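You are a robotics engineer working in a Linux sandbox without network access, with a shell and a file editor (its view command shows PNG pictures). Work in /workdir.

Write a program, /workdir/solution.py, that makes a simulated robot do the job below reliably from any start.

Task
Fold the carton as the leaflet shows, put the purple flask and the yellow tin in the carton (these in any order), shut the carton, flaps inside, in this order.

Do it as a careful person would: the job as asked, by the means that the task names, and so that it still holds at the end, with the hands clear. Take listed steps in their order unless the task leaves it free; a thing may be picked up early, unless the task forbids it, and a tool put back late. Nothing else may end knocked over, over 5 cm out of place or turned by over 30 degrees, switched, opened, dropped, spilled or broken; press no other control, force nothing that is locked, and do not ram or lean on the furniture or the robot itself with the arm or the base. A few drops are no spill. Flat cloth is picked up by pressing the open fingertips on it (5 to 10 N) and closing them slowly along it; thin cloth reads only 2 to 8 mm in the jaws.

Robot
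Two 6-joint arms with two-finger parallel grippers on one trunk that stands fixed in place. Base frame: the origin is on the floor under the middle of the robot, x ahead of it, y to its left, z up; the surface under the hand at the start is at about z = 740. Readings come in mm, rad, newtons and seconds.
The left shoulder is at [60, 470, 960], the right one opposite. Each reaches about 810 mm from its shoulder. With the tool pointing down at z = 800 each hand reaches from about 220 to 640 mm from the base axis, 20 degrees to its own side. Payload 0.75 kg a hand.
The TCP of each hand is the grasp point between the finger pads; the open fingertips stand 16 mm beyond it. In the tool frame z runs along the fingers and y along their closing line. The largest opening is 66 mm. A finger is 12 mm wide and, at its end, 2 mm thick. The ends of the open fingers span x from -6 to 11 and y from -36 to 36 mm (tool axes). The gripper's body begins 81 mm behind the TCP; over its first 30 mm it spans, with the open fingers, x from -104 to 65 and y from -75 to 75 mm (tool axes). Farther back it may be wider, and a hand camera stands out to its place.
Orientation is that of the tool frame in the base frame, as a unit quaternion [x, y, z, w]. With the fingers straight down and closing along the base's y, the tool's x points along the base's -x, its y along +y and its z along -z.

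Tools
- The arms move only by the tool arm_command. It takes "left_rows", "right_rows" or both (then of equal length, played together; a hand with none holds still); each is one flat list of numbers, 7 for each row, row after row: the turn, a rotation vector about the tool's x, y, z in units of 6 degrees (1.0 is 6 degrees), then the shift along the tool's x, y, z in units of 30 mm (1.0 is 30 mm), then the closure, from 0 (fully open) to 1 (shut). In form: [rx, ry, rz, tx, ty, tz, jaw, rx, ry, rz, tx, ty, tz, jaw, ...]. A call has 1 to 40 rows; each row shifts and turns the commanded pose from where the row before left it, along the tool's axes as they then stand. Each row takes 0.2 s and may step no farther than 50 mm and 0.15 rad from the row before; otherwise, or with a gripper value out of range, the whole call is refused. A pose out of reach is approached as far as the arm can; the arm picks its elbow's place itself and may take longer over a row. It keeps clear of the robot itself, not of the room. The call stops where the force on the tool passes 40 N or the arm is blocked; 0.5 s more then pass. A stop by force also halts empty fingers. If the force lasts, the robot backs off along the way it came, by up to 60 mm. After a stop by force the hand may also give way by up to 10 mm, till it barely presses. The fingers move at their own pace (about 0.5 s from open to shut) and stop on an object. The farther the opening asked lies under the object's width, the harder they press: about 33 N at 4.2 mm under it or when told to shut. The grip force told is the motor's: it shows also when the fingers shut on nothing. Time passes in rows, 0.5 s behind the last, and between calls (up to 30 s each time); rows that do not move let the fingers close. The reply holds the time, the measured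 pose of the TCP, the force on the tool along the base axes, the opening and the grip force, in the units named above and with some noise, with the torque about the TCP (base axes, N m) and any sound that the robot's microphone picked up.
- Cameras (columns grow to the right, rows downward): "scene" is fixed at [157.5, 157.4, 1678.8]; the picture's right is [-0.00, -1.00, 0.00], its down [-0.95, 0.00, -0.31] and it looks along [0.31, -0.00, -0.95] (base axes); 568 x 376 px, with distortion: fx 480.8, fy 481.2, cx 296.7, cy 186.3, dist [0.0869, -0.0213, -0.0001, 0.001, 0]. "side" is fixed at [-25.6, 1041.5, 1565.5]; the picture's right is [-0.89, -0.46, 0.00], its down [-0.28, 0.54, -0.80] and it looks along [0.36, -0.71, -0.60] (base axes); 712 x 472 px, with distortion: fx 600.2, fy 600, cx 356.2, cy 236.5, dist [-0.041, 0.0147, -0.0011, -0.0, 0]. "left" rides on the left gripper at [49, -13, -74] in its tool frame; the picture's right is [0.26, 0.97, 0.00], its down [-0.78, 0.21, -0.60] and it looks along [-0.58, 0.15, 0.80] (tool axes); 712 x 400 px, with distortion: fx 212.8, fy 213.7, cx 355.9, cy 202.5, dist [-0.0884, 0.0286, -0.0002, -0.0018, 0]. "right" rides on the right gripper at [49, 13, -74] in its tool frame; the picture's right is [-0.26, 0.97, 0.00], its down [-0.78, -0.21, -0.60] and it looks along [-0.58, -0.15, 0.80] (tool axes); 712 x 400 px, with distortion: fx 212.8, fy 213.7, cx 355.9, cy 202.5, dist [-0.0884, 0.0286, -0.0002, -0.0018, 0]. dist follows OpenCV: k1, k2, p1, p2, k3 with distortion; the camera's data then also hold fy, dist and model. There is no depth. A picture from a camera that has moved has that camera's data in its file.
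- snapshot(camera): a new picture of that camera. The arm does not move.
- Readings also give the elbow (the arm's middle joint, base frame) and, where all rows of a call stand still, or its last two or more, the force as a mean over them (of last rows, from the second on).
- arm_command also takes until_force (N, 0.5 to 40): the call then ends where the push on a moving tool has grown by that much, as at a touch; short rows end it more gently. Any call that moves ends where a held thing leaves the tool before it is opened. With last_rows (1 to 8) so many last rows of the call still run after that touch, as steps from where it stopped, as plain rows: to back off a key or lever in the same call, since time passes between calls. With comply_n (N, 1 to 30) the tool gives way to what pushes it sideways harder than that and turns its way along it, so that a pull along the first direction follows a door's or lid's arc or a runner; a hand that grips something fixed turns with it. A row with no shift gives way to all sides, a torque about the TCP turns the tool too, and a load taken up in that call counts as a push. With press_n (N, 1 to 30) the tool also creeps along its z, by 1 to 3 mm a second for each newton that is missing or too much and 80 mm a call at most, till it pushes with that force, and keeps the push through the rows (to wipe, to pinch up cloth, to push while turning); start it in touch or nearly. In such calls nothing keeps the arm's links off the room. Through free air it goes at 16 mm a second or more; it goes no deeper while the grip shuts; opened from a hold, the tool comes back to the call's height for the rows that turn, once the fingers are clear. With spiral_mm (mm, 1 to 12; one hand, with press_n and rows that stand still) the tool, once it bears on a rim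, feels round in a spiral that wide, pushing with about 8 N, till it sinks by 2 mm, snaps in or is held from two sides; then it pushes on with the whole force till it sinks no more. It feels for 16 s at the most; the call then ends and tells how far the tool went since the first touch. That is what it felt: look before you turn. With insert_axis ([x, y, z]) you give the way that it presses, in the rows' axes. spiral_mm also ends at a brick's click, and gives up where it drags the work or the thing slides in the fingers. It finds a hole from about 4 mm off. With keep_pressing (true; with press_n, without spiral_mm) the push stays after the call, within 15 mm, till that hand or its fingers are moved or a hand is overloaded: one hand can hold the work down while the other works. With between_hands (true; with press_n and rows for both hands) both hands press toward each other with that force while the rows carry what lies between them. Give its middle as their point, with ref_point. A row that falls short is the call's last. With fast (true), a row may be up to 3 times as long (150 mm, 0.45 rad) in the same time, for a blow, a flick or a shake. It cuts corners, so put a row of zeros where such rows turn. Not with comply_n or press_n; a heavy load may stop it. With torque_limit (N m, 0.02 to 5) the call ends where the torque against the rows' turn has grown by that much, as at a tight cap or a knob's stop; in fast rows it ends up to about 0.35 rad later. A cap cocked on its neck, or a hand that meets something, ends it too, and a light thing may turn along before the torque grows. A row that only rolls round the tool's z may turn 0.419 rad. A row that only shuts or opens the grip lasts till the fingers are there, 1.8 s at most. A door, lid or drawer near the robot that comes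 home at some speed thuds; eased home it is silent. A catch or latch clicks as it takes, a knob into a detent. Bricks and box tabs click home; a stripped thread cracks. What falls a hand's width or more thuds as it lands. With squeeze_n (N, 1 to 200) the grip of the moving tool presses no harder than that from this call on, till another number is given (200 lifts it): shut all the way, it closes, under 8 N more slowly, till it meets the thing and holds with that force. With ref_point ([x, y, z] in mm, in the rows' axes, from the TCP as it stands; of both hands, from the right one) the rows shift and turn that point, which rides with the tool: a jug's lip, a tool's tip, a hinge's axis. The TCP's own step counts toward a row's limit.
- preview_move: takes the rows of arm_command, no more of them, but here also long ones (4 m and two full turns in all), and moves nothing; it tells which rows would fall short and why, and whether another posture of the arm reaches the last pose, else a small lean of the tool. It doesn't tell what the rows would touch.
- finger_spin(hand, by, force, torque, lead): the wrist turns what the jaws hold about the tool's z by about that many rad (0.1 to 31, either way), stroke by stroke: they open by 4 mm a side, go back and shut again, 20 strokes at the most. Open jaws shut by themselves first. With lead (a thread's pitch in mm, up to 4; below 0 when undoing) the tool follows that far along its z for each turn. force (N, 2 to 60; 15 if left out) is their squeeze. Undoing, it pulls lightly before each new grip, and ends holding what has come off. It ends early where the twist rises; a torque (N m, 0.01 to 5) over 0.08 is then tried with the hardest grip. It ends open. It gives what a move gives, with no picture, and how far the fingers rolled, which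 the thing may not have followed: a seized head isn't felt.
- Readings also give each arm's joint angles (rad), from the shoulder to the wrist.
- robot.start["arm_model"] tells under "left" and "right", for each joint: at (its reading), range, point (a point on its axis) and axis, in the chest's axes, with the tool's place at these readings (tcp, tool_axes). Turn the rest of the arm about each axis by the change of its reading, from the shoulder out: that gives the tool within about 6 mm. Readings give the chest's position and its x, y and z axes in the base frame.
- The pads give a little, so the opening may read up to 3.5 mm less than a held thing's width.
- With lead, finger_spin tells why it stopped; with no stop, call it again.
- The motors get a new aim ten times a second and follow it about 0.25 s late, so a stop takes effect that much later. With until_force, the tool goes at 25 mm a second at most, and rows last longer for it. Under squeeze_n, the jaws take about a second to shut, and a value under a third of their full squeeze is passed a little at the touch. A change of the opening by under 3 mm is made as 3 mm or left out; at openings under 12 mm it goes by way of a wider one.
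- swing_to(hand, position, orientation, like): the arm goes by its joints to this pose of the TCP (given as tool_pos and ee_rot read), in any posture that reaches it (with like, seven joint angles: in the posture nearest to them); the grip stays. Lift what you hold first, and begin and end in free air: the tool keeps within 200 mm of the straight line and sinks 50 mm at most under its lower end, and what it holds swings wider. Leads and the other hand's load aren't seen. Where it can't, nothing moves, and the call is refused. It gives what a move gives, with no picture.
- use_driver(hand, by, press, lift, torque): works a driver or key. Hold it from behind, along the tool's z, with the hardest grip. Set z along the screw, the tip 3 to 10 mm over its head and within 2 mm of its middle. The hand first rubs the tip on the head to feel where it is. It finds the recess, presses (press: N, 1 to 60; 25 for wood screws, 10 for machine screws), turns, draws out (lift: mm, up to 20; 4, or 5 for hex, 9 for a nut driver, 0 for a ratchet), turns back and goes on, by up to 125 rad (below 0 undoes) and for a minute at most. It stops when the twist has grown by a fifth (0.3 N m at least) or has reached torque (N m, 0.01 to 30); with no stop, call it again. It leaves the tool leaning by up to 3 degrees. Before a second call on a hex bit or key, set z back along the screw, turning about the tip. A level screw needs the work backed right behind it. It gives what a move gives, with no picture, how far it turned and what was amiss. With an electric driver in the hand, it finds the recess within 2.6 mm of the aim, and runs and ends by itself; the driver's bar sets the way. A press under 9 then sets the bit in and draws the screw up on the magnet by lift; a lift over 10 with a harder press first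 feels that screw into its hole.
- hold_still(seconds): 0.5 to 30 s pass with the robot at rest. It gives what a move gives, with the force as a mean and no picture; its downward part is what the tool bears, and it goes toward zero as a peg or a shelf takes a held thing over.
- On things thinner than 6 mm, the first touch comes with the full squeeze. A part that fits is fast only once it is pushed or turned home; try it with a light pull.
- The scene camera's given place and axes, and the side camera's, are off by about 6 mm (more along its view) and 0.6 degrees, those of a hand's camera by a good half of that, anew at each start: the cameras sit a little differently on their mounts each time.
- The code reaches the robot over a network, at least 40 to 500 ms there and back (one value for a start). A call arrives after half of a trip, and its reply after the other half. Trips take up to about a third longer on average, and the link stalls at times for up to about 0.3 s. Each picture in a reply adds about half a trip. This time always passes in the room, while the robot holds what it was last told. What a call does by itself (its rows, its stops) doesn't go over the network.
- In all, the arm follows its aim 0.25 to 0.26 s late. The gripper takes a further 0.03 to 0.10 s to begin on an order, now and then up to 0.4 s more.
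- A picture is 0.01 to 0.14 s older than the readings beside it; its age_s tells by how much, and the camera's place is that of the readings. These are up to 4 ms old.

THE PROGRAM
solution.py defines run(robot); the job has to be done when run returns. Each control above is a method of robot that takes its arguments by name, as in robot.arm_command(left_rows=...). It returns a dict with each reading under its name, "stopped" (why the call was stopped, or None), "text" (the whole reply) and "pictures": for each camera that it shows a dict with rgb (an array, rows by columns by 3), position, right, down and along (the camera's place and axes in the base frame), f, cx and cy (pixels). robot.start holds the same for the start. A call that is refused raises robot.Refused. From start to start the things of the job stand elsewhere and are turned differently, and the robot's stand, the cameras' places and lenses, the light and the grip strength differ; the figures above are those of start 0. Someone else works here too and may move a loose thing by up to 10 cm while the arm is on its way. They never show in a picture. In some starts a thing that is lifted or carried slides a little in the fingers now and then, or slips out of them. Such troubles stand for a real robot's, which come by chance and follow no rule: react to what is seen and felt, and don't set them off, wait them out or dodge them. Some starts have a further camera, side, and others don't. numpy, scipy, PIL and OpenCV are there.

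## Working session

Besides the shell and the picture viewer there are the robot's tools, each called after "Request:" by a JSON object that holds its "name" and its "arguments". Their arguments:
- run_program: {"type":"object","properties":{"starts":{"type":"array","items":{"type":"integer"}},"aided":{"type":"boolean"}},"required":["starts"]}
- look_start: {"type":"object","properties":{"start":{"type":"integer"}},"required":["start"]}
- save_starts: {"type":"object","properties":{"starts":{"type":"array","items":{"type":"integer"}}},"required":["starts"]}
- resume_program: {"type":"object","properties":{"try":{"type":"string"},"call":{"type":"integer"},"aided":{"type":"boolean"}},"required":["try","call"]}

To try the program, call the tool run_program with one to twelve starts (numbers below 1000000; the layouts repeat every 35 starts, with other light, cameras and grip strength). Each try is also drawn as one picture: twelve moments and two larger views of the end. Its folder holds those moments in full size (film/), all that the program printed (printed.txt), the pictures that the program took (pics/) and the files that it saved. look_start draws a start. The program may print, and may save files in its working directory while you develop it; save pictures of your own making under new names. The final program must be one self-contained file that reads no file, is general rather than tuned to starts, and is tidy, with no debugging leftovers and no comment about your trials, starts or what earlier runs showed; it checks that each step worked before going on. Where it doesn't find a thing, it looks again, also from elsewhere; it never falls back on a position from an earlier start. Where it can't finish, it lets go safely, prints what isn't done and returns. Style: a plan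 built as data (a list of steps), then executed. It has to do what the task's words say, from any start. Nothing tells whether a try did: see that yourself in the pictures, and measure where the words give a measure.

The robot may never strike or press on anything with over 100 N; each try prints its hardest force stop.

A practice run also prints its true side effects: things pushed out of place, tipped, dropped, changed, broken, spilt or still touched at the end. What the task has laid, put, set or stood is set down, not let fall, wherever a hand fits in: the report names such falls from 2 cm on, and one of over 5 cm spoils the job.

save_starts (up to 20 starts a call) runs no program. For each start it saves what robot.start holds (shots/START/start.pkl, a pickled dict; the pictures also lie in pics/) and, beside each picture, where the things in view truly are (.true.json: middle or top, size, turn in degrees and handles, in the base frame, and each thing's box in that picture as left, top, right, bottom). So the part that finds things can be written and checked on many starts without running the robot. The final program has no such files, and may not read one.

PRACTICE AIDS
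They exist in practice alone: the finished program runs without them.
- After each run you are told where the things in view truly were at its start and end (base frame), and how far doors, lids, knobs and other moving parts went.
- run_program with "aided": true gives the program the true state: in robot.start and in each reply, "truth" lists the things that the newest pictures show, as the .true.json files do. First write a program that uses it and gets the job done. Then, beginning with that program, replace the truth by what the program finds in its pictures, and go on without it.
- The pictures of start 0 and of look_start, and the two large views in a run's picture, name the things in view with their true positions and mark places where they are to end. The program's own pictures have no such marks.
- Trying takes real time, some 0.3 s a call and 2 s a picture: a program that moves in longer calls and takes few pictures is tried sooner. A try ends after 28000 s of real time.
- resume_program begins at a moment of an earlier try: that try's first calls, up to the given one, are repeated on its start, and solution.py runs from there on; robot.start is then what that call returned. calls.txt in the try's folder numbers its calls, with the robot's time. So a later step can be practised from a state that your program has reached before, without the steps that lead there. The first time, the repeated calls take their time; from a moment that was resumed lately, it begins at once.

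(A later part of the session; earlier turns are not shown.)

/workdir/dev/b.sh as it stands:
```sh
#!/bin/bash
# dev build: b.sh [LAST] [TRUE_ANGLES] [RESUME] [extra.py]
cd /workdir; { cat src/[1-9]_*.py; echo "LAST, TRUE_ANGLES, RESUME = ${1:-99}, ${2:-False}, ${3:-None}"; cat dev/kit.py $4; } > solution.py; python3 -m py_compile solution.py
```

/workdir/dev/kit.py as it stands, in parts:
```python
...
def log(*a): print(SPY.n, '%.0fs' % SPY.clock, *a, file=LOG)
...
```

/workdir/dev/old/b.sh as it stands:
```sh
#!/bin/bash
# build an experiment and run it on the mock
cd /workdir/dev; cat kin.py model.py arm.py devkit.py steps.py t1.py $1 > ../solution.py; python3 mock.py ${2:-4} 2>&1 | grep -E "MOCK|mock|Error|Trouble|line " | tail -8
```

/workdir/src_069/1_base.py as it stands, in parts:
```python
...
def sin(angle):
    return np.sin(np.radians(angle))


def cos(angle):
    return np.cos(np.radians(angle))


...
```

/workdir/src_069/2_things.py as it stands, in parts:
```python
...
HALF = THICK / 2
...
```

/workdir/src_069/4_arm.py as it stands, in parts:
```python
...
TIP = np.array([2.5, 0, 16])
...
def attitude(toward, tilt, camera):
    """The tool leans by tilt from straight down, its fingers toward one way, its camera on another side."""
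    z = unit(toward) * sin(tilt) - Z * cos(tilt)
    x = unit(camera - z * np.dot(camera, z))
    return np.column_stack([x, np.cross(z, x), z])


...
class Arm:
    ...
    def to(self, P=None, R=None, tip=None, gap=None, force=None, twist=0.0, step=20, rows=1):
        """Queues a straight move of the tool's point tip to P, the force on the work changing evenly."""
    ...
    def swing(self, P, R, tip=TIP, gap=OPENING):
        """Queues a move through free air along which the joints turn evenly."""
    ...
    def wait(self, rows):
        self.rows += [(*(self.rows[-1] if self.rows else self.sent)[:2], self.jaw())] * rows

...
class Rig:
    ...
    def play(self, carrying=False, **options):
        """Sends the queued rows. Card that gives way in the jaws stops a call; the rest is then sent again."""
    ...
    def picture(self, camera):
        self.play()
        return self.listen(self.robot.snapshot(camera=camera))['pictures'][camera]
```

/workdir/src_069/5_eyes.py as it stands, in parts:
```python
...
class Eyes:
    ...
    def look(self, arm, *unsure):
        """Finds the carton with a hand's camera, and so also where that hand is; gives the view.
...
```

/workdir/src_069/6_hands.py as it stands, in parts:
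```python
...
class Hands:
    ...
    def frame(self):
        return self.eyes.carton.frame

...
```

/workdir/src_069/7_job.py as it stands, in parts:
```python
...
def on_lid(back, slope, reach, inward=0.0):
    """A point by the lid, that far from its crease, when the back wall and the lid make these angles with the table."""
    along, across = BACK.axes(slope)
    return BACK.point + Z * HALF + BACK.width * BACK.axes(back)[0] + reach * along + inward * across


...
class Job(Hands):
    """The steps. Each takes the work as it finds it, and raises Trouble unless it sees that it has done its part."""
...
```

```bash
cd /workdir; cat src/7_job.py
```

```text
# ---------------------------------------------------------------- the job

# Where the carton may lie for some steps: how near to the robot, the areas that must be free (X from and to, Y from and
# to), and where wrists pass (the arm's side, 0 for the nearer one; X; Y; how far from its shoulder it may be there).
Station = namedtuple('Station', 'nearest areas wrists')
LID_AREAS = [(-70, 85, 0, 283), (-70, 110, 119, 245)]
FOR_FAR_SIDE = Station(295, LID_AREAS + [(-70, 122, -160, 120), (120, 150, -45, 45)], [(0, 109, 25, 555)])
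FOR_EARS = Station(358, LID_AREAS + [(-70, 122, -160, 120), (-135, -70, -40, 40)],
                   [(0, 6, 25, 555), (1, 98, 172, 572), (-1, 98, -172, 572), (1, 0, 138, 555), (-1, 0, -138, 555)])
FOR_FRONT = Station(278, LID_AREAS + [(-70, 85, -175, 0), (-45, 45, -215, -175)], [(-1, 0, 2, 565), (1, 0, 66, 555)])
FOR_LID = Station(350, LID_AREAS + [(-70, 85, -80, 0), (-120, 135, 175, 215), (-45, 45, 283, 400)],
                  [(1, 96, 195, 555), (1, 30, 88, 570), (1, 130, 153, 566), (-1, 0, -4, 555)])

SIDES = {'far': 1, 'near': -1}
BACK = Crease('back', 74 * Y, Y, 38)
GRIP = np.array([2.5, 0, 8])
WIDTH = {'yellow tin': 53, 'purple flask': 42}
BERTH = {'yellow tin': (-27, 27), 'purple flask': (30, 0)}

# Poses for calibration, by the left arm: the fingertips' place from the blank's middle, the lean, the camera's side.
POSES = [((0, 60, 140), X, 15, -X), ((-30, 90, 80), -Y, 35, -X), ((40, 40, 70), Y, 20, -X), ((60, 0, 90), X - Y, 30, Y - X),
         ((10, -40, 70), -Y, 38, Y), ((50, 70, 80), X, 20, Y), ((-30, 20, 110), -X, 10, Y), ((-10, 110, 90), X, 0, -X),
         ((-30, 60, 90), X, 0, -Y), ((50, 10, 70), X, 25, -Y), ((0, 100, 70), -Y, 18, -Y)]


def on_lid(back, slope, reach, inward=0.0):
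    """A point by the lid, that far from its crease, when the back wall and the lid make these angles with the table."""
    along, across = BACK.axes(slope)
    return BACK.point + Z * HALF + BACK.width * BACK.axes(back)[0] + reach * along + inward * across


def on_flap(back, slope, flap, reach, inward=0.0):
    along, across = BACK.axes(slope + flap)
    return on_lid(back, slope, 138) + reach * along + inward * across


class Job(Hands):
    """The steps. Each takes the work as it finds it, and raises Trouble unless it sees that it has done its part."""

    def survey(self):
        self.rig.anchor()
        self.find(self.eyes.carton, self.eyes.tin, self.eyes.flask)

    def calibrate(self):
        """Learns from pictures of the blank where the hands and the cameras really are."""
        eyes, sightings = self.eyes, []

        def from_above():
            view = eyes.fixed_view()
            return view, fit(view, eyes.carton, self.frame, np.zeros((6, 6)), np.array([20, 20, 3]), steps=(1, 1, .5, .5))

        before = from_above()[1].frame
        for arm in self.rig.arms:
            mirror = np.array([1, arm.side, 1])
            for place, toward, tilt, camera in POSES:
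                R, P = attitude(toward * mirror, tilt, camera * mirror), self.frame(0, 50, 0) + place * mirror
                P[0] = np.clip(P[0], 290, 440)
                while arm.stretch(P, R) > 560:
                    P += [-2, arm.side * 4, 0]
                if arm.posture(P - R @ TIP, R) is not None:
                    arm.swing(P, R)
                    arm.wait(2)
                    sightings.append(eyes.sight(arm))
            self.park(arm)
            expect(sum(1 for s in sightings if s and s.arm is arm) > 4, f'the {arm.name} camera sees too little of the blank')
        view, after = from_above()
        expect(max(before.off(after.frame)) < 2, 'the blank has been moved')
        eyes.carton.frame = calibrate(self.rig.arms, [s for s in sightings if s], self.frame)
        eyes.twist = eyes.twist + fit(view, eyes.carton, self.frame, np.diag([8] * 3 + [.012] * 3), np.zeros(3)).twist

    def site(self, station, now):
        """The best place for the carton at a station, or the present one if that will do."""
        room = self.eyes.room
        cost = np.maximum(station.nearest - room.x, 0.0)
        for side, dx, dy, reach in station.wrists:
            own = side or np.where(room.y > 0, 1, -1)
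            x, y = self.left.chain.point[1, :2]
            cost += np.maximum(np.hypot(room.x + dx - x, room.y + (dy if side else own * dy) - own * y) - reach, 0)
        own = Map((-152, 156), (-400, 404), room.pitch)
        stencil = own.cover(station.areas, Frame(0, 0)).astype(np.float32) * room.pitch ** 2 / 200
        cost += cv2.filter2D(1.0 - self.eyes.free, -1, stencil, borderType=cv2.BORDER_REPLICATE)
        ease = cv2.GaussianBlur(cost, (0, 0), 1.6) + .02 * room.x + .004 * np.hypot(room.x - now.x, room.y - now.y)
        best = np.unravel_index(ease.argmin(), room.size)
        if abs(now.yaw) < 3 and sample(cost, room.cells(now.origin[None]))[0] < cost[best] + 4:
            return now
        return Frame(float(room.x[best]), float(room.y[best]))

    def work_zone(self, stations):
        """The room that the carton and the fingers will take up at these stations and between them."""
        room, carton, frame = self.eyes.room, self.eyes.carton, self.frame
        zone = np.zeros(room.size, bool)
        for station in stations:
            target = self.site(station, frame)
            zone |= room.cover(station.areas, target)
            for share in np.linspace(0, 1, 8):
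                zone |= carton.draw(room.cells(frame.toward(target, share)(carton.shape()[:2])), room.size) > 0
            frame = target
        return zone

    def make_room(self, *stations):
        """Sets the tin and the flask aside where they are in the way."""
        eyes = self.eyes
        for _ in range(4):
            eyes.chart(self.find(eyes.carton, eyes.tin, eyes.flask))
            zone = self.work_zone(stations)
            clear = eyes.room.clearance(zone)
            gaps = {item: sample(clear, eyes.room.cells(item.frame(item.shape()[0]))).min() for item in (eyes.tin, eyes.flask)}
            item = min(gaps, key=gaps.get)
            if gaps[item] > 6:
                return
            self.set_aside(item, zone)
        raise Trouble(f'the {item.name} stays in the way')

    def set_aside(self, item, zone):
        """Carries a thing to the nearest free spot from which the same hand can later take it to the carton."""
        room, other = self.eyes.room, self.eyes.flask if item is self.eyes.tin else self.eyes.tin
        taken = other.draw(room.cells(other.frame(other.shape()[:2])), room.size)
        clear = np.minimum(room.clearance(zone | ~self.eyes.free), room.clearance(taken > 0) - 20)
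        if item is self.eyes.flask:
            clear = cv2.erode(clear, np.ones((1, 70 // room.pitch)))
        spots = {}
        for arm in self.rig.arms:
            stretch = arm.stretch(room.points(), attitude(-arm.side * Y, 24, arm.side * Y))
            cost = np.maximum(WIDTH[item.name] / 2 + 18 - clear, 0) + np.maximum(stretch - 560, 0) + np.maximum(300 - room.x, 0)
            cost += .02 * np.hypot(room.x - item.frame.x, room.y - item.frame.y)
            spots[arm] = room.points(13).reshape(-1, 3)[cost.argmin()], 3 * cost.min()
        arm, tilt = self.pick_up(item, spots, 48)
        passed = np.linspace(item.frame.origin, spots[arm][0]) - other.frame.origin
        height = 10 if np.linalg.norm(passed, axis=1).min() > 120 else 34
        self.carry(arm, tilt, item, [arm.wish() + height * Z, spots[arm][0] + height * Z, spots[arm][0]])

    def grasps(self, item, targets, steepest):
        """The ways (arm, heading, tilt) to take a thing and to set it down at that arm's target, the easiest first."""
        other, found = self.eyes.flask if item is self.eyes.tin else self.eyes.tin, []
        P, rim = item.frame(0, 0, 13), other.frame(other.shape()[1])
        skews = [(turn, 0) for turn in range(0, 360, 15)] if item is self.eyes.tin else [
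            (end + skew, abs(skew)) for end in (0, 180) for skew in (0, -11, 11, -22, 22)]
        for arm, (target, cost) in targets.items():
            for turn, skew in skews:
                way = rot(Z, item.frame.yaw + turn) @ Y
                for tilt in range(12, steepest + 1, 6):
                    R, there = attitude(way, tilt, -way), attitude(-arm.side * Y, tilt, arm.side * Y)
                    low = [P + 40 * R[:, 1], P - 40 * R[:, 1]] + [P - 105 * way] * (tilt > 30)
                    crowded = min(np.linalg.norm((rim - point)[:, :2], axis=1).min() for point in low) < 18
                    if max(arm.stretch(P, R), np.max(arm.stretch(target, there))) < 572:
                        found.append((cost + tilt + 1.5 * skew + 60 * crowded + 8 * arm.side * way[1], arm, way, tilt, R))
        return ((arm, way, tilt) for _, arm, way, tilt, R in sorted(found, key=lambda grasp: grasp[0])
                if arm.posture(P - R @ GRIP, R) is not None)

    def pick_up(self, item, targets, steepest):
        """Takes hold of a thing after a look from close by; gives the arm and the hand's tilt."""
        arm, way, tilt = next(self.grasps(item, targets, steepest), (None,) * 3)
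        expect(arm, f'the {item.name} is out of reach')
        R, planned = attitude(way, tilt, -way), item.frame
        arm.swing(planned(0, 0, 130) - 50 * way, R, GRIP)
        arm.to(planned(0, 0, 13) - 75 * R[:, 2])
        arm.wait(2)
        expect(self.eyes.spot(self.eyes.hand_view(arm), item, planned, 110), f'the {item.name} has gone')
        shift, turn = planned.off(item.frame)
        expect(shift < 20 and (item is self.eyes.tin or turn < 15), f'the {item.name} has been moved')
        R = R if item is self.eyes.tin else rot(Z, item.frame.yaw - planned.yaw) @ R
        arm.to(item.frame(0, 0, 13) - 40 * R[:, 2], R)
        arm.to(item.frame(0, 0, 13), step=8)
        arm.wait(1)
        arm.to(gap=WIDTH[item.name], rows=4)
        arm.clench = 0
        arm.wait(3)
        self.rig.play()
        expect(abs(arm.opening - WIDTH[item.name] + 1) < 5, f'the {item.name} is not in the fingers')
        return arm, tilt

    def carry(self, arm, tilt, item, path):
        """Takes the held thing along a path, turning it along the carton on the second leg, and sets it down."""
        start = arm.wish()
        try:
            arm.to(path[0], step=8)
            arm.to(path[1], attitude(-arm.side * Y, tilt, arm.side * Y))
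            for P in path[2:-1]:
                arm.to(P)
            arm.to(path[-1] + 6 * Z, step=10)
            arm.to(path[-1], force=-2 * Z, step=3)
            self.rig.play(carrying=True)
            expect(arm.opening > WIDTH[item.name] - 6, f'the {item.name} has slipped out')
        except Trouble:
            self.rig.anchor()
            if arm.opening > WIDTH[item.name] - 6:
                self.rise(arm, 13 + 46)
                arm.to(start + 46 * Z)
                arm.to(start, step=8)
                self.rig.play(carrying=True)
            raise
        arm.clench = OPENING
        arm.to(gap=WIDTH[item.name] + 9, rows=3)
        arm.wait(2)
        self.rise(arm, 70)
        self.park(arm)

    def slide(self, station):
        """Slides and turns the carton to a station, under the fingertips of both hands."""
        walled = self.angles['front'] > 45
        for _ in range(4):
            goal, spots = self.site(station, self.frame), {}
            if goal is self.frame:
                return
            for arm, y in ((self.left, 200), (self.right, 20 if walled else -135)):
                spots[arm] = np.clip(360 - (self.frame(0, y, 0) + goal(0, y, 0))[0] / 2, -55, 55) * (not walled), y
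                self.hold(arm, spots[arm], tilt=26 if walled else 34, gap=12, press=10)
            start = before = self.frame
            shift, turn = start.off(goal)
            for share in np.linspace(0, 1, int(shift / 6 + turn / 2) + 3)[1:]:
                after = start.toward(goal, share)
                for arm, spot in spots.items():
                    arm.to(after(*spot, THICK), force=2.5 * unit(after(*spot, 0) - before(*spot, 0)) - 10 * Z)
                self.rig.align()
                before = after
            for arm in spots:
                arm.wait(2)
                self.rise(arm, 120)
            self.eyes.carton.frame = goal
            self.find(self.eyes.carton)
        raise Trouble('the carton does not slide to its place')

    def shortfall(self, outcome):
        """Looks at the creases that a step has to bend, and names those that rest short of their angle."""
        angles = self.inspect(outcome.spot, outcome.names, outcome.camera)
        return ', '.join(f'the {name} rests at {angle:.0f} degrees'
                         for name, angle in zip(outcome.names, angles) if angle < outcome.least)

    def fold_side(self, where):
        s, arm = SIDES[where], self.nearer(self.frame.origin)
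        c, camera = Crease(where + ' side', np.array([81.5 * s, 25 * arm.side, 0]), s * X, 38), -arm.side * Y
        self.park(arm)
        self.hold(self.other(arm), (-20 * s, -25 * arm.side))
        self.lift_edge(arm, c, camera)
        self.overbend(arm, c, self.open_hand(c, camera), 143)
        self.angles.update({f'{where} {end} ear': -6 for end in ('front', 'back')})
        self.park(arm)

    def fold_ears(self, end):
        arm, names = self.left if end == 'back' else self.right, [f'{where} {end} ear' for where in SIDES]
        self.park(arm)
        self.hold(self.other(arm), (0, -5 * arm.side), tilt=40, gap=54)
        for name, s in zip(names, SIDES.values()):
            if self.angles[name] < 75:
                self.turn_ear(arm, s, 153 + 6 * (self.angles[name] > 45))
                self.angles[name] = 87
        self.park(arm)

    def curl_front(self):
        """Bends the inner wall and the strip that will be the front wall's top."""
        arm, c = self.right, Crease('top', -112 * Y, -Y, 42, 3.2)
        self.park(self.left)
        self.lift_edge(arm, c, -X, 45)
        hand = self.shut_hand(arm, c, -X)
        self.hold(self.left, (0, -78), gap=30)
        self.overbend(arm, c, hand, 120)
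        self.park(arm, self.left)

    def astride(self, tilt, gap, way=-1):
        """The right hand's pose for the front wall, with the outer finger or the inner one as its point."""
        R = self.frame.R @ attitude(Y, tilt, -X)
        return R, fingertip(R, way * self.frame.R[:, 1], gap), gap

    def close_front(self):
        """Raises the front wall with one finger while the other rolls the inner wall over the ears."""
        arm, wall, hand = self.right, Crease('front', -74 * Y, -Y, 38), self.astride
        self.hold(self.left, (0, 40), gap=18)
        arm.swing(self.frame(0, -175, 110), *hand(40, OPENING))
        arm.to(self.frame(0, -165, 45))
        arm.wait(2)
        self.eyes.look(arm)
        f, self.rig.clicks = self.frame, 0
        arm.to(f(0, -130, 10), *hand(40, OPENING))
        arm.to(f(0, -120, 1), step=4)
        arm.to(f(0, -107, 1), force=f.R @ [0, 2, 0], step=4)
        for angle in range(20, 93, 8):
            depth = np.interp(angle, [20, 46], [12, 0])
            P = wall.outside(angle, np.interp(angle, [20, 46], [38, 26])) + depth * np.array([0, sin(44), -cos(44)])
            arm.to(f(P), *hand(np.interp(angle, [40, 92], [40, 58]), OPENING), force=f.R @ wall.axes(angle)[1] * angle / 15, step=5)
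        arm.to(f(0, -75.4, 28), *hand(58, 44), rows=3)
        self.rig.play(squeeze_n=14)
        for height, tilt, gap, push, down in ((28, 44, 37, 5, 2), (28, 26, 31, 3, 7), (27, 10, 29, 3, 9), (22, 0, 29, 3, 9),
                                              (14, -3, 29, 4, 7), (6, -3, 29, 4, 5), (6, -3, 20, 3, 1)):
            arm.to(f(0, -75.4 + min(tilt, 0) * .5, height), *hand(tilt, gap), force=f.R @ [0, push, -down], rows=4)
            self.rig.play(squeeze_n=200)
        self.seat_tabs()

    def seat_tabs(self):
        """Squeezes the inner wall's foot outward with a fingertip till the tabs drop, and lets the wall go."""
        arm, f = self.right, self.frame
        for tilt in (-9, -13, -6):
            for gap in (17, 14, 11, 8, 11, 14):
                arm.clench = gap
                arm.to(f(0, -65.7, 6), *self.astride(tilt, max(gap, 12), 1), force=f.R @ [0, -2, -3], rows=2)
                arm.wait(4)
                self.rig.play()
            if self.rig.clicks >= 2:
                break
        arm.clench = OPENING
        for gap in (20, 30):
            arm.to(f(0, -79.5, 7), *self.astride(-6, gap), force=[0, 0, 0], rows=3)
        arm.to(f(0, -85, 14))
        arm.to(f(0, -90, 70))
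        self.angles.update(front=89, top=82, inner=96)
        self.park(arm, self.left)

    def press_front(self):
        arm = self.right
        arm.swing(self.frame(0, -69, 100), self.frame.R @ attitude(Y, 10, -Y), TIP, 60)
        arm.wait(2)
        self.eyes.look(arm)
        arm.to(self.frame(0, -69, 48))
        arm.to(self.frame(0, -69, 42), step=3)
        for force in (5, 10):
            arm.to(force=-force * Z)
            arm.wait(3)
        self.park(arm)
        self.rig.play()

    def lock_front(self):
        """Presses the tabs home into their slots; unless they have clicked, they are seated once more."""
        self.press_front()
        if self.rig.clicks < 2:
            self.hold(self.left, (0, 40), gap=18)
            self.right.swing(self.frame(0, -81, 100), *self.astride(-3, 34))
            self.right.wait(2)
            self.eyes.look(self.right)
            self.right.to(self.frame(0, -81, 6), step=10)
            self.right.to(self.frame(0, -77, 6), *self.astride(-3, 20), rows=4)
            self.seat_tabs()
            self.press_front()
        expect(self.rig.clicks >= 2, 'the tabs have not clicked home')

    def fold_wings(self):
        arm, names = self.left, [where + ' wing' for where in SIDES]
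        self.park(arm)
        self.hold(self.right, (0, 130), gap=30)
        for name, s in zip(names, SIDES.values()):
            if self.angles[name] < 86:
                c = Crease(name, np.array([77 * s, 195, 0]), s * X, 29.5)
                self.lift_edge(arm, c, -Y)
                self.overbend(arm, c, self.open_hand(c, -Y), 159)
                self.angles[name] = 98
                arm.to(self.frame(100 * s, 270, 80))
        self.park(arm)

    def fold_flap(self):
        arm, c = self.left, Crease('flap', 250 * Y, Y, 30, 5)
        self.hold(self.right, (0, 130), gap=30)
        self.lift_edge(arm, c, -X)
        self.overbend(arm, c, self.shut_hand(arm, c, -X), 88)
        self.park(arm)

    def loosen_back(self):
        """Pulls the lid up by its flap, so that it stays off the table for a finger to get under it."""
        arm, flap = self.left, self.angles['flap']

        def pose(back, slope, reach=25):
            return self.frame(on_flap(back, slope, flap, reach)), self.frame.R @ attitude(-Y, 90 - flap - slope, -X)

        self.hold(self.right, (0, 0), gap=50)
        slope = self.angles['back'] + self.angles['lid']
        arm.swing(*pose(slope, slope, 110), [2.5, 0, 0], 26)
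        arm.to(*pose(slope, slope, 65))
        arm.wait(2)
        self.eyes.look(arm)
        arm.to(*pose(slope, slope), step=10)
        arm.to(gap=0)
        arm.wait(4)
        self.rig.play()
        for slope in np.arange(slope + 4, 61, 4):
            arm.to(*pose(.8 * slope, slope), force=self.frame.R @ BACK.axes(slope)[0] * np.interp(slope, [0, 20], [2, 5]), step=10)
        self.rig.pause(3)
        for slope in range(56, 27, -4):
            arm.to(*pose(.95 * slope, slope), force=[0, 0, 0], step=10)
        arm.wait(2)
        self.rig.play()
        arm.to(gap=36)
        arm.wait(3)
        self.rig.play()
        arm.to(*pose(.95 * slope, slope, 75))
        self.angles['back'] = 19
        self.park(arm)

    def stowed(self, item):
        x, y, _ = abs(self.frame.local(item.frame(item.shape()[0]))).max(0)
        return x < 73 and y < 63

    def stow(self, name):
        """Carries a thing over the far wall and sets it on the carton's floor."""
        item = self.eyes.tin if name == 'yellow tin' else self.eyes.flask

        def paths():
            return {arm: (self.frame([(130, 65 * arm.side, 46), (*BERTH[name], 46), (*BERTH[name], THICK)]) + 13 * Z, 0)
                    for arm in self.rig.arms}

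        self.eyes.chart(self.find(self.eyes.carton, item))
        if not self.stowed(item):
            if not any(self.grasps(item, paths(), 24)):
                self.set_aside(item, self.work_zone([FOR_LID]))
                self.find(item)
            self.eyes.look(self.hover((0, 0)))
            self.park(*self.rig.arms)
            arm, tilt = self.pick_up(item, paths(), 24)
            self.carry(arm, tilt, item, [arm.wish() + 36 * Z, *paths()[arm][0]])
        arm = self.hover((0, 0))
        seen = self.eyes.spot(self.eyes.look(arm), item, self.frame, 70)
        self.park(arm)
        expect(seen and self.stowed(item), f'the {name} does not lie on the floor of the carton')

    def raise_lid(self):
        """The right hand holds the near wall while the left one pushes the lid over, nearly down."""
        left, right = self.rig.arms

        def pinch(back):
            R = self.frame.R @ attitude(Y, 42, -Y)
            return self.frame(-81.5, -22, 20) - back * R[:, 2], R

        right.swing(*pinch(130), TIP, 24)
        right.to(*pinch(55))
        right.wait(2)
        self.eyes.look(right)
        right.to(*pinch(0), step=8)
        right.wait(2)
        self.rig.play()
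        right.to(gap=0)
        right.wait(4)
        right.to(force=-6 * Z)
        left.swing(self.frame(0, 320, 140), self.frame.R @ attitude(-Y, 46, -X), TIP, 0)
        f = self.frame
        left.to(f(0, 305, 70))
        left.to(f(0, 285, 20))
        self.rig.play()
        for slope in range(14, 147, 6):
            lag = max(67 - slope, 0)
            left.to(f(on_lid(min(.85 * slope, 90), slope, 138 - 18 * cos(lag), -HALF - 2 - 18 * sin(lag))), step=14)
        self.rig.pause(4)
        right.to(force=[0, 0, 0])
        right.wait(1)
        self.rig.play()
        right.to(gap=24)
        right.wait(3)
        self.rig.play()
        right.to(*pinch(70), step=12)
        right.to(f(-60, -160, 70))
        self.rig.align()
        for slope in (152, 158, 162):
            left.to(f(on_lid(90, slope, 110, -HALF - 2)), force=-2 * Z, step=5)
        self.angles.update(back=90, lid=72)

    def tuck_flap(self):
        """The right hand bends the flap in and presses the lid down, the left one backing the carton."""
        left, right = self.rig.arms

        def hand(tilt, way):
            R = self.frame.R @ attitude(Y, tilt, -X)
            return R, fingertip(R, way * self.frame.R[:, 1], 24), 24

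        right.swing(self.frame(0, -140, 95), *hand(42, -1))
        right.wait(2)
        self.eyes.look(right, 'back')
        f, P = self.frame, on_flap(90, 162, self.angles['flap'], 19, -HALF)
        right.to(f(P + [0, -10, 20]), *hand(42, -1))
        right.to(f(P), step=4)
        right.wait(2)
        self.rig.align()
        left.to(force=[0, 0, 0])
        for y, z in ((0, 110), (95, 75), (88, 32)):
            left.to(f(0, y, z))
        left.to(f(0, 75.4, 32), step=3)
        left.wait(2)
        self.rig.play()
        for flap in (58, 66, 74, 82, 90, 98, 102):
            push = (flap - 52) * .07
            right.to(f(on_flap(90, 162, flap, 19, -HALF)), force=f.R @ [0, push, -1], step=4)
            left.to(force=f.R @ [0, -push, 0])
            self.rig.align()
        self.rig.play()
        for slope in (164, 166, 168, 170):
            right.to(f(on_flap(90, slope, 102, 19, -HALF)), step=3)
        self.rig.play()
        for slope, tilt in ((172, 30), (174, 20), (176, 10), (178, 5), (180, 0)):
            right.to(f(on_lid(90, slope, 124, -HALF)), *hand(tilt, 1), force=[0, 0, -2 - (slope - 172) * .7], step=3)
            left.to(force=[0, 0, 0])
            self.rig.align()
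        self.rig.pause(3)
        left.to(f(0, 100, 40))
        self.angles.update(back=88, lid=92, flap=88)
        self.park(left, right)

    def shut(self):
        self.raise_lid()
        self.tuck_flap()
        self.rig.pause(4)

    def let_go(self):
        """Frees both hands, wherever they are, and takes them away."""
        self.rig.anchor()
        for arm in self.rig.arms:
            arm.clench = OPENING
            arm.to(gap=min(arm.opening + 10, OPENING), rows=4)
        self.rig.play(squeeze_n=200)
        self.rig.align()
        for arm in self.rig.arms:
            self.rise(arm, 120)
        self.park(*self.rig.arms)
        self.rig.play()
```

```bash
cd /workdir; cat dev/kit.py; awk '/STEP 15/,0' runs/069_start12/log.txt | cut -c1-260 | head -120
```

```text
# ================================================================ development only
import pickle, glob, time, traceback, os
if RESUME and '_' not in RESUME[0]: RESUME = (RESUME[0] + '_' + os.getcwd().split('_')[-1], RESUME[1])
NAMES = {'right side': 'far side', 'left side': 'near side', 'right front ear': 'far front ear', 'left front ear': 'near front ear', 'right back ear': 'far back ear', 'left back ear': 'near back ear', 'front wall': 'front', 'wall top': 'top', 'inner wall': 'inner', 'back wall': 'back', 'lid': 'lid', 'right lid wing': 'far wing', 'left lid wing': 'near wing', 'lid flap': 'flap'}
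def ab(n): return ''.join(w[0] for w in n.split()[:-1]) + n.split()[-1]
def fmt(v, d=1): return '(' + ' '.join('%.*f' % (d, x) for x in v) + ')'
def ff(f): return '(%.1f %.1f %.1f)' % (f.x, f.y, f.yaw)
LOG = open('log.txt', 'w', buffering=1)
def log(*a): print(SPY.n, '%.0fs' % SPY.clock, *a, file=LOG)
class Spy:
    def __init__(s, robot):
        s.robot, s.n, s.truth, s.Refused, s.start, s.peak, s.clock, s.shown, s.views = robot, 0, {}, robot.Refused, robot.start, 0, 0, {}, []
        s.note(robot.start)
    def note(s, r):
        for t in r.get('truth') or []: s.truth[NAMES.get(t['name'][7:], t['name'])] = dict(t, n=s.n)
    def __getattr__(s, name):
        def call(**kw):
            try: r = getattr(s.robot, name)(**kw)
            except s.Refused as e: s.n += 1; log('   ! refused', name, str(e)[:200]); raise
            s.n += 1; s.note(r)
            if name == 'snapshot': s.picture = r['pictures'][kw['camera']]; s.camera = kw['camera']
            else:
                s.clock = r['clock']; s.peak = max(s.peak, *[np.linalg.norm(r[h + '_wrist_force']) for h in HANDS])
                for l in r.get('text', '').split('\n'):
                    if l and not l.startswith(('left_', 'right_', 'chest', 'clock', 'stops so far')) and 'joints allow' not in l: log('   !', name, l[:200])
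            return r
        return call
    def frame(s, name='carton'):
        t = s.truth.get(name); return t and Frame(*t['centre'][:2], t['yaw'])
    def changes(s):
        out = []
        for k, t in s.truth.items():
            v = (t['now'],) if k in NAMES.values() else (*t['centre'], t['yaw'], t['tilt']) if k in ('carton', 'yellow tin', 'purple flask') else None
            if v and np.abs(np.array(v) - s.shown.get(k, 0)).max() > 1.5: s.shown[k] = np.array(v); out.append(ab(k) + '=' + ','.join('%.0f' % x for x in v))
        return ' '.join(out)
def felt(a):
    _, R, J, _ = a.chain.forward(a.q); J = (J[:3] + np.cross(J[3:].T, R @ a.tip).T) / 1000; d = np.array([.3, .7, .5, .15, .2, .1])
    return np.linalg.lstsq(J.T / d[:, None], (STIFF * (a.aim - a.q) + a.load) / d, rcond=None)[0]
def wrap(cls, name):
    def deco(fn):
        old = getattr(cls, name); setattr(cls, name, lambda *a, **k: fn(old, *a, **k))
    return deco
@wrap(Rig, 'play')
def _(old, rig, **k):
    moving = [a for a in rig.arms if a.rows]
    try: old(rig, **k)
    finally:
        f = JOB.frame or Frame(0, 0); s = ''
        for a in moving:
            p, R, _ = a.pose(a.q); P = p + R @ (a.tip * [1, a.opening / max(a.gap, 1), 1])
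            if P[2] < TABLE + 200: s += f"{a.name[0]}{fmt(f.local(P), 0)} e{fmt((P - a.wish()) @ f.R, 0)} F{fmt(felt(a) @ f.R, 0)} o{a.opening:.1f}/{min(a.gap, a.clench):.0f} "
        c = SPY.changes()
        if (s or c) and STEP != 1: log(' ', s, c, 'PEAK%.0f' % SPY.peak * int(SPY.peak > 30)); SPY.peak = 0
@wrap(Rig, 'pause')
def _(old, rig, t):
    old(rig, t); log('  held', SPY.changes())
def note_view(eyes, view, arm=None):
    SPY.views.append(dict(n=SPY.n, step=STEP, camera=SPY.camera, picture={k: v for k, v in SPY.picture.items() if k != 'rgb'}, pose=(view.p, view.R), q=arm and arm.q, offset=arm and arm.offset, mount=arm and arm.mount, opening=arm and arm.opening,
        frames={t.name: t.frame and (t.frame.x, t.frame.y, t.frame.yaw) for t in (eyes.carton, eyes.tin, eyes.flask)}, angles=dict(eyes.carton.angles), truth=dict(SPY.truth), measured=[]))
    return view
@wrap(Eyes, 'hand_view')
def _(old, eyes, arm): return note_view(eyes, old(eyes, arm), arm)
@wrap(Eyes, 'fixed_view')
def _(old, eyes, *a): return note_view(eyes, old(eyes, *a))
def against(thing):
    t = SPY.frame(thing.name); f = thing.frame
    if t and thing.name == 'purple flask': t = Frame(*t(0, -12, 0)[:2], t.yaw)
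    return ff(f) + (' err' + fmt((f.x - t.x, f.y - t.y, wrapped(f.yaw - t.yaw) * (thing.name != 'yellow tin'))) if t else '')
@wrap(Eyes, 'follow')
def _(old, eyes, view, doubt, unsure=(), **k):
    r = old(eyes, view, doubt, unsure, **k); SPY.views[-1].update(unsure=unsure, fit=r and dict(frame=(r.frame.x, r.frame.y, r.frame.yaw), twist=r.twist))
    log('  look', SPY.camera, against(eyes.carton), r and f'{r.agreed}/{r.denied} tw{fmt(r.twist[:3])}'); return r
@wrap(Eyes, 'spot')
def _(old, eyes, view, thing, *a):
    r = old(eyes, view, thing, *a); log('  spot', SPY.camera, thing.name, against(thing) if r else 'NOT SEEN'); return r
@wrap(Eyes, 'sight')
def _(old, eyes, arm):
    r = old(eyes, arm)
    if not r: log('  no sighting')
    return r
@wrap(Eyes, 'measure')
def _(old, eyes, view, name, **k):
    r = old(eyes, view, name, **k); t = SPY.truth.get(name); SPY.views[-1]['measured'].append(name)
    log('  measure', name, r, t and ('true %.0f' % t['now'] + '?' * (t['n'] != SPY.n)))
    if TRUE_ANGLES and t: r = eyes.carton.angles[name] = t['now']
    return r
_calibrate = calibrate
def calibrate(arms, sightings, guess):
    f = _calibrate(arms, sightings, guess); log('  calibrated', ff(f), ff(SPY.frame()), *[fmt(np.degrees(a.offset)) + fmt(a.mount[0] - a.given_mount[0]) for a in arms]); return f
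def checkpoint(job, k):
    e = job.eyes; SPY.views and pickle.dump(SPY.views, open('views.pkl', 'wb'))
    pickle.dump(dict(n=SPY.n, truth=SPY.truth, arms=[{k: v for k, v in a.__dict__.items() if k != 'chain'} for a in job.rig.arms], twist=e.twist, free=e.free, angles=e.carton.angles, clicks=job.rig.clicks,
        frames=[t.frame and (t.frame.x, t.frame.y, t.frame.yaw) for t in (e.carton, e.tin, e.flask)]), open(f'state{k}.pkl', 'wb'))
def restore(job, folder, k):
    st = pickle.load(open(f'{folder}/state{k}.pkl', 'rb')); e = job.eyes; SPY.n, SPY.truth = st['n'], st['truth']
    for a, d in zip(job.rig.arms, st['arms']): a.__dict__.update(d)
    e.twist, e.free, job.rig.clicks = st['twist'], st['free'], st['clicks']; e.carton.angles.update(st['angles'])
    for t, f in zip((e.carton, e.tin, e.flask), st['frames']): t.frame = f and Frame(*f)
_print = print
def print(*a, **k):
    if 'file' not in k: log('  >>', *a)
    _print(*a, **k)
def run(robot):
    global SPY, JOB, STEP
    SPY = Spy(robot); first = 0
    if RESUME: SPY.start = pickle.load(open(f'/workdir/runs/{RESUME[0]}/start.pkl', 'rb'))
    pickle.dump(SPY.start, open('start.pkl', 'wb'))
    JOB = job = Job(SPY)
    if RESUME: restore(job, '/workdir/runs/' + RESUME[0], RESUME[1]); first = RESUME[1]
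    if type(robot).__name__ == 'Mock': robot.attach(globals())
    try:
        for STEP, step in list(enumerate(PLAN))[first:LAST + 1]:
            checkpoint(job, STEP); log('STEP', STEP, step.name)
            if not attempt(job, step): print('FAILED', STEP, step.name); break
        else: STEP += 1; checkpoint(job, STEP); print('ok to', STEP)
        if type(robot).__name__ != 'Mock': job.park(*job.rig.arms); job.eyes.fixed_view()
        SPY.shown = {}; print('END', SPY.changes())
    except Exception: log(traceback.format_exc()); raise
    finally: pickle.dump(SPY.views, open('views.pkl', 'wb'))
203 648s STEP 15 fold the lid's wings
204 653s   r(-5 128 45) e(-5 -2 -5) F(1 -0 2) o30.0/30   
205 653s   look right (357.1 -19.9 -0.5) err(1.1 -0.9 -0.5) 101/1 tw(-0.3 -0.5 -1.4)
206 662s   l(113 196 26) e(0 1 1) F(0 -0 -1) o65.8/66 r(-2 129 2) e(-2 -1 -1) F(-3 -6 -16) o29.9/30   
207 662s   look left (357.5 -18.3 -0.1) err(1.5 0.7 -0.1) 82/0 tw(-0.9 0.0 -0.6)
208 666s   l(106 198 -1) e(-0 3 -1) F(-4 -1 -16) o64.4/63   
209 667s   l(105 199 -1) e(-1 4 -1) F(-4 -1 -16) o61.0/60   
210 668s   l(104 200 -1) e(-3 5 -1) F(-3 -2 -17) o57.4/56   
211 670s   l(104 200 -0) e(-3 5 -1) F(-0 -3 -20) o56.8/53   
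212 675s   l(46 200 2) e(-4 5 -1) F(-6 -2 -20) o54.5/47  fwing=30 
213 678s   l(111 197 19) e(-1 2 1) F(-2 1 2) o64.6/66  fwing=11 
214 680s   l(113 196 27) e(0 1 2) F(-0 -1 -1) o64.6/66   
215 680s   look left (356.8 -18.5 0.9) err(0.8 0.5 -0.1) 86/0 tw(-0.7 0.2 -0.6)
216 687s   l(53 197 7) e(-6 2 -3) F(1 -2 -8) o64.6/66 r(-2 127 2) e(-6 -1 -1) F(4 -0 -18) o30.2/30  carton=358,-18,742,2,0 fwing=170 
217 693s   held fwing=172
218 697s   l(86 198 70) e(1 3 0) F(1 -3 -2) o64.6/66 r(-2 127 2) e(-6 -1 -1) F(2 1 -20) o30.2/30  fwing=101 
219 702s   l(-111 199 25) e(1 4 0) F(-2 -0 4) o64.6/66   
220 702s   look left (357.5 -19.6 1.5) err(-0.5 -0.6 -0.5) 59/0 tw(-0.0 -0.2 0.2)
221 706s   l(-106 199 -0) e(0 4 -0) F(1 -1 -15) o64.7/63   
222 707s   l(-106 199 -0) e(0 4 -0) F(1 -1 -14) o61.2/60   
223 708s   l(-106 199 -0) e(0 4 -0) F(2 -1 -15) o56.5/56   
224 709s   l(-106 199 0) e(1 4 0) F(1 -2 -16) o56.0/53   
225 714s   l(-49 199 2) e(1 4 -0) F(6 -2 -18) o53.6/46  nwing=31 
226 717s   l(-111 199 20) e(1 4 2) F(-1 -3 -3) o66.0/66  nwing=12 
227 720s   l(-112 199 25) e(1 4 -0) F(-2 -0 5) o66.0/66   
228 720s   look left (357.8 -20.3 1.6) err(-0.2 -1.3 -0.4) 55/0 tw(0.2 -0.3 0.3)
229 727s   l(-56 197 11) e(2 2 1) F(0 -1 -8) o66.0/66 r(-1 128 2) e(-5 -2 -1) F(0 5 -22) o30.2/30  nwing=158 
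230 733s   held carton=358,-20,742,2,0 nwing=164
231 737s   l(-85 198 69) e(0 3 -1) F(-2 0 5) o66.0/66 r(-1 128 2) e(-5 -2 -1) F(3 4 -21) o30.2/30  nwing=95 
233 752s   l(1 192 136) e(1 2 1) F(-0 -2 -1) o66.0/66   
234 752s   look left (360.4 -20.9 1.5) err(1.4 -0.9 -0.5) 232/0 tw(0.1 -0.2 0.5)
234 752s   measure far wing 100.5 true 101
234 752s   measure near wing 94.5 true 95
235 756s STEP 16 fold the lid's flap
236 761s   r(-3 129 47) e(-3 -1 -3) F(-0 -2 1) o30.0/30   
237 761s   look right (359.5 -19.2 1.2) err(0.5 0.8 -0.8) 94/0 tw(-0.3 -0.5 -1.1)
238 767s   l(0 289 25) e(0 3 -0) F(-1 -1 1) o66.0/66 r(-2 129 2) e(-2 -1 -1) F(-2 -5 -17) o30.0/30   
239 767s   look left (361.9 -18.8 1.3) err(2.9 0.2 -0.7) 57/0 tw(0.2 -0.2 1.0)
240 771s   l(1 286 1) e(1 6 1) F(-1 -8 -18) o63.7/63   
241 772s   l(2 286 0) e(2 6 0) F(-1 -8 -19) o60.1/60   
242 774s   l(1 283 1) e(1 3 1) F(-1 -6 -19) o55.3/56   
243 775s   l(2 280 1) e(2 -0 1) F(-1 -4 -18) o52.3/53   
244 776s   l(2 279 1) e(2 -1 1) F(-1 -2 -17) o52.1/50  flap=2 
245 777s   l(2 279 2) e(2 -1 2) F(-1 -1 -16) o52.1/47   
246 783s   l(1 229 4) e(1 1 1) F(-2 -7 -16) o47.8/42  flap=32 
247 786s   l(1 290 22) e(1 5 3) F(-0 -4 -1) o64.7/66  flap=13 
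248 788s   l(2 289 25) e(2 3 0) F(-1 -2 -0) o65.8/66   
249 788s   look left (363.0 -19.1 1.5) err(4.0 0.9 -0.5) 54/0 tw(0.5 -0.3 1.0)
250 796s   l(1 255 23) e(1 3 1) F(4 -12 -9) o0.0/0 r(-5 129 2) e(-2 -1 -0) F(-0 1 -18) o30.0/30  flap=86 
251 802s   held flap=89
252 805s   l(2 279 70) e(2 4 -0) F(2 -6 -5) o0.0/0 r(-5 129 2) e(-2 -1 -0) F(-1 -3 -17) o30.0/30  flap=50 
254 817s   l(1 232 136) e(1 2 1) F(-2 -0 2) o66.0/66   
255 817s   look left (363.3 -20.0 1.7) err(4.3 -0.0 0.7) 83/0 tw(0.2 -0.1 0.6)
255 817s   measure flap 48.0 true 50
256 821s STEP 17 loosen the back crease
257 826s   r(-4 -0 46) e(-4 -0 -4) F(1 -1 2) o50.0/50   
258 826s   look right (364.7 -17.3 1.9) err(5.7 2.7 0.9) 95/10 tw(0.0 -0.6 -0.4)
259 832s   l(1 296 49) e(1 3 -1) F(3 -6 -5) o26.0/26 r(-2 1 4) e(-2 1 1) F(-2 -4 -17) o49.8/50  carton=360,-18,741,2,0 
260 832s   look left (364.4 -16.7 1.8) err(4.4 1.3 -0.2) 40/0 tw(-0.3 -0.1 -0.1)
261 836s   l(2 272 24) e(2 5 4) F(8 -16 -17) o1.8/0  flap=48 
262 842s   l(-0 164 175) e(-0 3 2) F(-0 1 6) o1.8/0  lid=11 back=46 flap=50 
263 846s   held 
264 850s   l(1 240 107) e(1 4 -0) F(-1 -3 -0) o1.8/0  lid=2 back=24 
265 852s   l(1 240 107) e(1 4 -0) F(-2 -1 2) o35.8/36  lid=0 back=20 
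267 865s   l(1 122 136) e(1 2 1) F(-1 -0 0) o65.8/66  carton=359,-20,741,1,0 
268 865s   look left (362.0 -18.3 1.7) err(3.0 1.7 0.7) 74/0 tw(0.7 0.3 0.2)
268 865s   measure back 18.0 true 20
269 869s STEP 18 put the yellow tin in the carton
270 869s   look scene (362.2 -20.9 1.9) err(3.2 -0.9 0.9) 520/0 tw(0.0 0.0 0.0)
270 869s   spot scene carton (362.2 -20.9 1.9) err(3.2 -0.9 0.9)
270 869s   spot scene yellow tin (542.5 -113.0 0.0) err(3.5 0.0 -0.0)
271 874s   r(-1 2 133) e(-1 2 -2) F(-2 -4 4) o66.0/66   
272 874s   look right (362.1 -18.2 1.7) err(3.1 1.8 0.7) 156/2 tw(0.2 -0.4 0.4)
273 881s   r(172 -115 84) e(-1 0 -2) F(-1 -1 2) o66.0/66   
274 881s   spot right yellow tin (544.5 -106.5 0.0) err(5.5 6.5 -0.0)
275 886s   r(179 -91 11) e(-1 3 -2) F(-3 -3 4) o49.4/0   
276 891s   r(-30 25 12) e(-3 -2 -4) F(-0 -2 3) o49.4/0  ytin=329,1,756,131,1 
278 902s   r(-1 1 132) e(-1 1 -3) F(-1 -3 3) o66.0/66  carton=361,-19,741,1,0 ytin=331,1,756,131,0 
279 902s   look right (363.1 -16.6 1.6) err(2.1 2.4 0.6) 154/2 tw(-0.2 -0.2 0.4)
279 902s   spot right yellow tin (331.6 5.9 1.6) err(0.6 4.9 -0.0)
280 906s STEP 19 put the purple flask in the carton
281 906s   look scene (364.2 -20.3 1.9) err(3.2 -1.3 0.9) 521/0 tw(0.0 0.0 0.0)
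281 906s   spot scene carton (364.2 -20.3 1.9) err(3.2 -1.3 0.9)
281 906s   spot scene purple flask (535.0 97.0 -15.0) err(2.3 0.5 1.0)
282 911s   r(-3 1 132) e(-3 1 -3) F(-1 -3 4) o66.0/66   
283 911s   look right (363.8 -17.7 1.6) err(2.8 1.3 0.6) 152/1 tw(0.2 -0.5 0.5)
284 919s   l(177 134 86) e(0 1 1) F(1 -1 -1) o65.8/66   
285 919s   spot left purple flask (534.0 99.0 -13.0) err(1.3 2.5 3.0)
286 923s   l(174 111 15) e(0 -0 2) F(-1 1 0) o45.0/0   
287 928s   l(28 3 17) e(-2 3 1) F(0 -0 -1) o44.9/0  pflask=393,-4,756,-14,0 
289 940s   r(-3 2 133) e(-3 2 -2) F(0 -2 3) o66.0/66  carton=356,-19,741,2,0 ytin=320,1,756,132,0 
290 940s   look right (360.3 -16.8 1.8) err(4.3 2.2 -0.2) 149/0 tw(0.9 -0.3 1.0)
290 940s   spot right purple flask (393.3 -10.8 -15.2) err(4.0 4.9 -2.2)
291 944s STEP 20 shut the carton, flaps inside
292 950s   r(-83 -58 57) e(-2 1 -4) F(-3 -8 5) o24.1/24   
293 950s   look right (360.7 -17.0 1.3) err(4.7 2.0 -0.7) 206/0 tw(-0.5 0.0 -0.2)
294 953s   r(-85 -23 17) e(-3 -1 -3) F(-0 -4 5) o24.1/24   
295 957s   l(1 290 20) e(1 5 -0) F(4 -10 -8) o0.0/0 r(-84 -22 16) e(-3 -0 -4) F(-3 -8 1) o1.9/0   
297 966s   l(-0 -21 112) e(-0 3 3) F(3 -7 -4) o0.0/0  carton=361,-26,741,-2,0 pflask=398,-12,756,-16,0 ytin=326,-4,756,129,0 lid=50 back=91 flap=11 
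298 971s   held 
299 972s   r(-82 -24 17) e(-1 -2 -3) F(-1 -2 3) o1.9/0  carton=358,-24,742,-1,0 pflask=395,-10,756,-16,0 ytin=323,-2,757,130,0 lid=52 
300 974s   r(-83 -20 20) e(-2 2 -0) F(-2 -6 4) o23.9/24   
301 980s   l(-1 -26 75) e(-1 3 -2) F(2 -6 -3) o0.0/0 r(-2 -141 91) e(-2 -1 -4) F(-1 -2 4) o23.9/24  lid=70 
302 980s   look right (360.9 -24.7 -0.1) err(1.9 0.3 -0.1) 105/0 tw(-1.2 0.2 -1.1)
303 988s   l(-0 78 31) e(-0 3 -1) F(2 -5 -3) o0.0/0 r(-2 -73 71) e(-2 2 -3) F(-2 -6 4) o24.0/24  flap=13 
304 990s   l(0 78 31) e(0 3 -1) F(1 -8 -2) o0.0/0 r(-2 -59 62) e(-2 1 -2) F(-2 -1 2) o24.4/24  carton=361,-26,741,0,0 pflask=398,-11,756,-15,0 ytin=326,-3,756,131,0 lid=75 back=87 flap=7 nbear=89 
305 992s   r(-2 -63 41) e(-2 -0 -3) F(0 2 1) o24.5/24  lid=84 flap=-10 
306 995s   l(-0 79 30) e(-0 3 -2) F(3 -7 -3) o0.0/0 r(-3 -50 40) e(-3 0 -1) F(0 -1 -5) o24.2/24  lid=89 back=90 flap=-72 
307 999s   held 
308 1007s    carton=377,-100,741,5,0 pflask=410,-74,756,-10,0 ytin=339,-73,756,135,0 
309 1012s   held 
310 1016s   r(-2 -19 132) e(-2 1 -3) F(-0 -2 3) o65.8/66  lid=52 back=49 flap=-28 fbear=88 
311 1016s   look right (360.9 -24.7 -0.1) err(-16.1 75.3 -5.1) None
311 1016s   >> Trouble with "shut the carton, flaps inside": the right camera does not show the carton
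314 1020s   r(-1 -18 134) e(0 1 1) F(-0 -0 -0) o65.8/66   
316 1023s   look scene (381.5 -100.8 4.9) err(4.5 -0.8 -0.1) 302/8 tw(0.0 0.0 0.0)
316 1023s   spot scene carton (381.5 -100.8 4.9) err(4.5 -0.8 -0.1)
317 1029s   r(0 -19 135) e(0 1 0) F(-1 -1 1) o65.8/66   
318 1029s   look right (381.3 -96.6 5.0) err(4.3 3.4 0.0) 113/17 tw(0.6 -0.5 1.4)
318 1029s   measure lid 0.0 true 51
```

```bash
cd /workdir; cat > tmp/sh1.py <<'EOF'
def raise_lid(self):
    left, right = self.rig.arms
    def pinch(back):
        R = self.frame.R @ attitude(Y, 42, -Y)
        return self.frame(-81.5, -22, 20) - back * R[:, 2], R
    right.swing(*pinch(130), TIP, 24)
    right.to(*pinch(55))
    right.wait(2)
    self.eyes.look(right)
    right.to(*pinch(0), step=8)
    right.wait(2)
    self.rig.play()
    right.to(gap=0)
    right.wait(4)
    right.to(force=-6 * Z)
    left.swing(self.frame(0, 320, 140), self.frame.R @ attitude(-Y, 46, -X), TIP, 0)
    f = self.frame
    left.to(f(0, 305, 70))
    left.to(f(0, 285, 20))
    self.rig.play()
    for slope in range(14, 147, 6):
        lag = max(67 - slope, 0)
        left.to(f(on_lid(min(.85 * slope, 90), slope, 138 - 18 * cos(lag), -HALF - 2 - 18 * sin(lag))), step=14)
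        log('slope', slope)
        self.rig.play()
        if slope in (98, 116, 134):
            for c in ('scene', 'side'):
                if c in SPY.start['pictures']: self.rig.picture(c); log('pic', c)
    raise SystemExit
Job.raise_lid = raise_lid
EOF
sed -i 's/raise SystemExit/raise Trouble("stop")/' tmp/sh1.py; echo "TRIES = 1" >> tmp/sh1.py; dev/b.sh 99 False "('069',20)" tmp/sh1.py
```

```text
(no output)
```

Request:
{"name": "resume_program", "arguments": {"try": "069_start12", "call": 291, "aided": true}}

```text
start 12: the program ran to its end; ended at 991 s after 36 calls; force stops 0; side effects: none; picture: runs/083_start12/film.png
truly, at the start (base frame, mm): carton middle [345.0, -22.0, 741.0], turned 12.0 degrees; purple flask middle [536.0, 108.0, 753.0], turned -16.0 degrees; carton inside top [344.0, -20.0, 743.0], turned 12.0 degrees; yellow tin middle [539.0, -113.0, 753.0], turned 116.0 degrees; turntable platter middle [440.0, -730.0, 756.0], turned 90.0 degrees; speed knob middle [275.0, -575.0, 750.0], turned 90.0 degrees; carton lid middle [306.0, 155.0, 741.0], turned to 0.0 degrees (shut 90.0, open 0.0); carton back wall middle [325.0, 69.0, 741.0], turned to -0.0 degrees (shut 90.0, open 0.0); carton right lid wing middle [394.0, 177.0, 741.0], turned to 0.0 degrees (shut 90.0, open 0.0); snow screen middle [322.0, -955.0, 751.0], turned -90.0 degrees; carton lid flap middle [288.0, 237.0, 741.0], turned to 0.0 degrees (shut 90.0, open 0.0); carton left lid wing middle [216.0, 138.0, 741.0], turned to 0.0 degrees (shut 90.0, open 0.0); carton right back ear middle [423.0, 90.0, 741.0], turned to 0.0 degrees (shut 90.0, open 0.0); carton left back ear middle [227.0, 47.0, 741.0], turned to 0.0 degrees (shut 90.0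, open 0.0); turntable base middle [439.0, -495.0, 764.0], turned -90.0 degrees; carton right side middle [443.0, 0.0, 741.0], turned to 0.0 degrees (shut 90.0, open 0.0)
truly, at the end (base frame, mm): carton middle [354.0, -20.0, 741.0], turned 0.0 degrees; purple flask middle [391.0, -5.0, 756.0], turned -14.0 degrees; carton inside top [354.0, -19.0, 743.0], turned 0.0 degrees; yellow tin middle [320.0, 0.0, 756.0], turned 132.0 degrees; brass pinion middle [275.0, -410.0, 750.0], turned 90.0 degrees; speed knob middle [275.0, -575.0, 750.0], turned 90.0 degrees; turntable base middle [439.0, -495.0, 764.0], turned -90.0 degrees; orange roller middle [372.0, -340.0, 755.0], turned 180.0 degrees; blue gear middle [275.0, -345.0, 750.0], turned 90.0 degrees; orange roller middle [426.0, -340.0, 755.0], turned 0.0 degrees; orange roller middle [484.0, -340.0, 755.0], turned 180.0 degrees; battery cell middle [400.0, -272.0, 752.0], turned -90.0 degrees; large gear middle [275.0, -265.0, 752.0], turned 90.0 degrees; parts board middle [455.0, -300.0, 743.0], turned -90.0 degrees; orange roller middle [540.0, -340.0, 755.0], turned 180.0 degrees; purple t-shirt middle [434.0, 709.0, 758.0], its own corners (two of the hem, then the upper outer ends) [[217.0, 823.0, 742.0], [267.0, 527.0, 742.0], [532.0, 464.0, 743.0], [549.0, 853.0, 748.0]], the middle of its top edge [601.0, 717.0, 747.0], 34% lying open
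truly, parts that move: carton lid turns from 90 (shut) to 0 (open) degrees: 0 at the start, -0.6 to 52.2 on the way, 52.2 at the end; carton back wall turns from 90 (shut) to 0 (open) degrees: -0 at the start, -0.4 to 90.7 on the way, 90.7 at the end; carton right lid wing turns from 90 (shut) to 0 (open) degrees: 0 at the start, 0 to 172 on the way, 100.8 at the end; carton lid flap turns from 90 (shut) to 0 (open) degrees: 0 at the start, 0 to 89 on the way, 49.9 at the end; carton left lid wing turns from 90 (shut) to 0 (open) degrees: 0 at the start, 0 to 163.5 on the way, 95.3 at the end; carton right back ear turns from 90 (shut) to 0 (open) degrees: 0 at the start, -17.9 to 155 on the way, 89.8 at the end; carton left back ear turns from 90 (shut) to 0 (open) degrees: 0 at the start, -14.2 to 157.8 on the way, 92 at the end; carton right side turns from 90 (shut) to 0 (open) degrees: 0 at the start, 0 to 142.4 on the way, 88.3 at the end
Trouble with "shut the carton, flaps inside": stop
FAILED 20 shut the carton, flaps inside
END carton=354,-20,741,0,0 pflask=391,-5,756,-14,0 ytin=320,0,756,132,0 lid=52 back=91 fwing=101 flap=50 nwing=95 fbear=90 nbear=92 fside=88 nside=90 front=89 ffear=90 top=82 inner=97 nfear=90
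```

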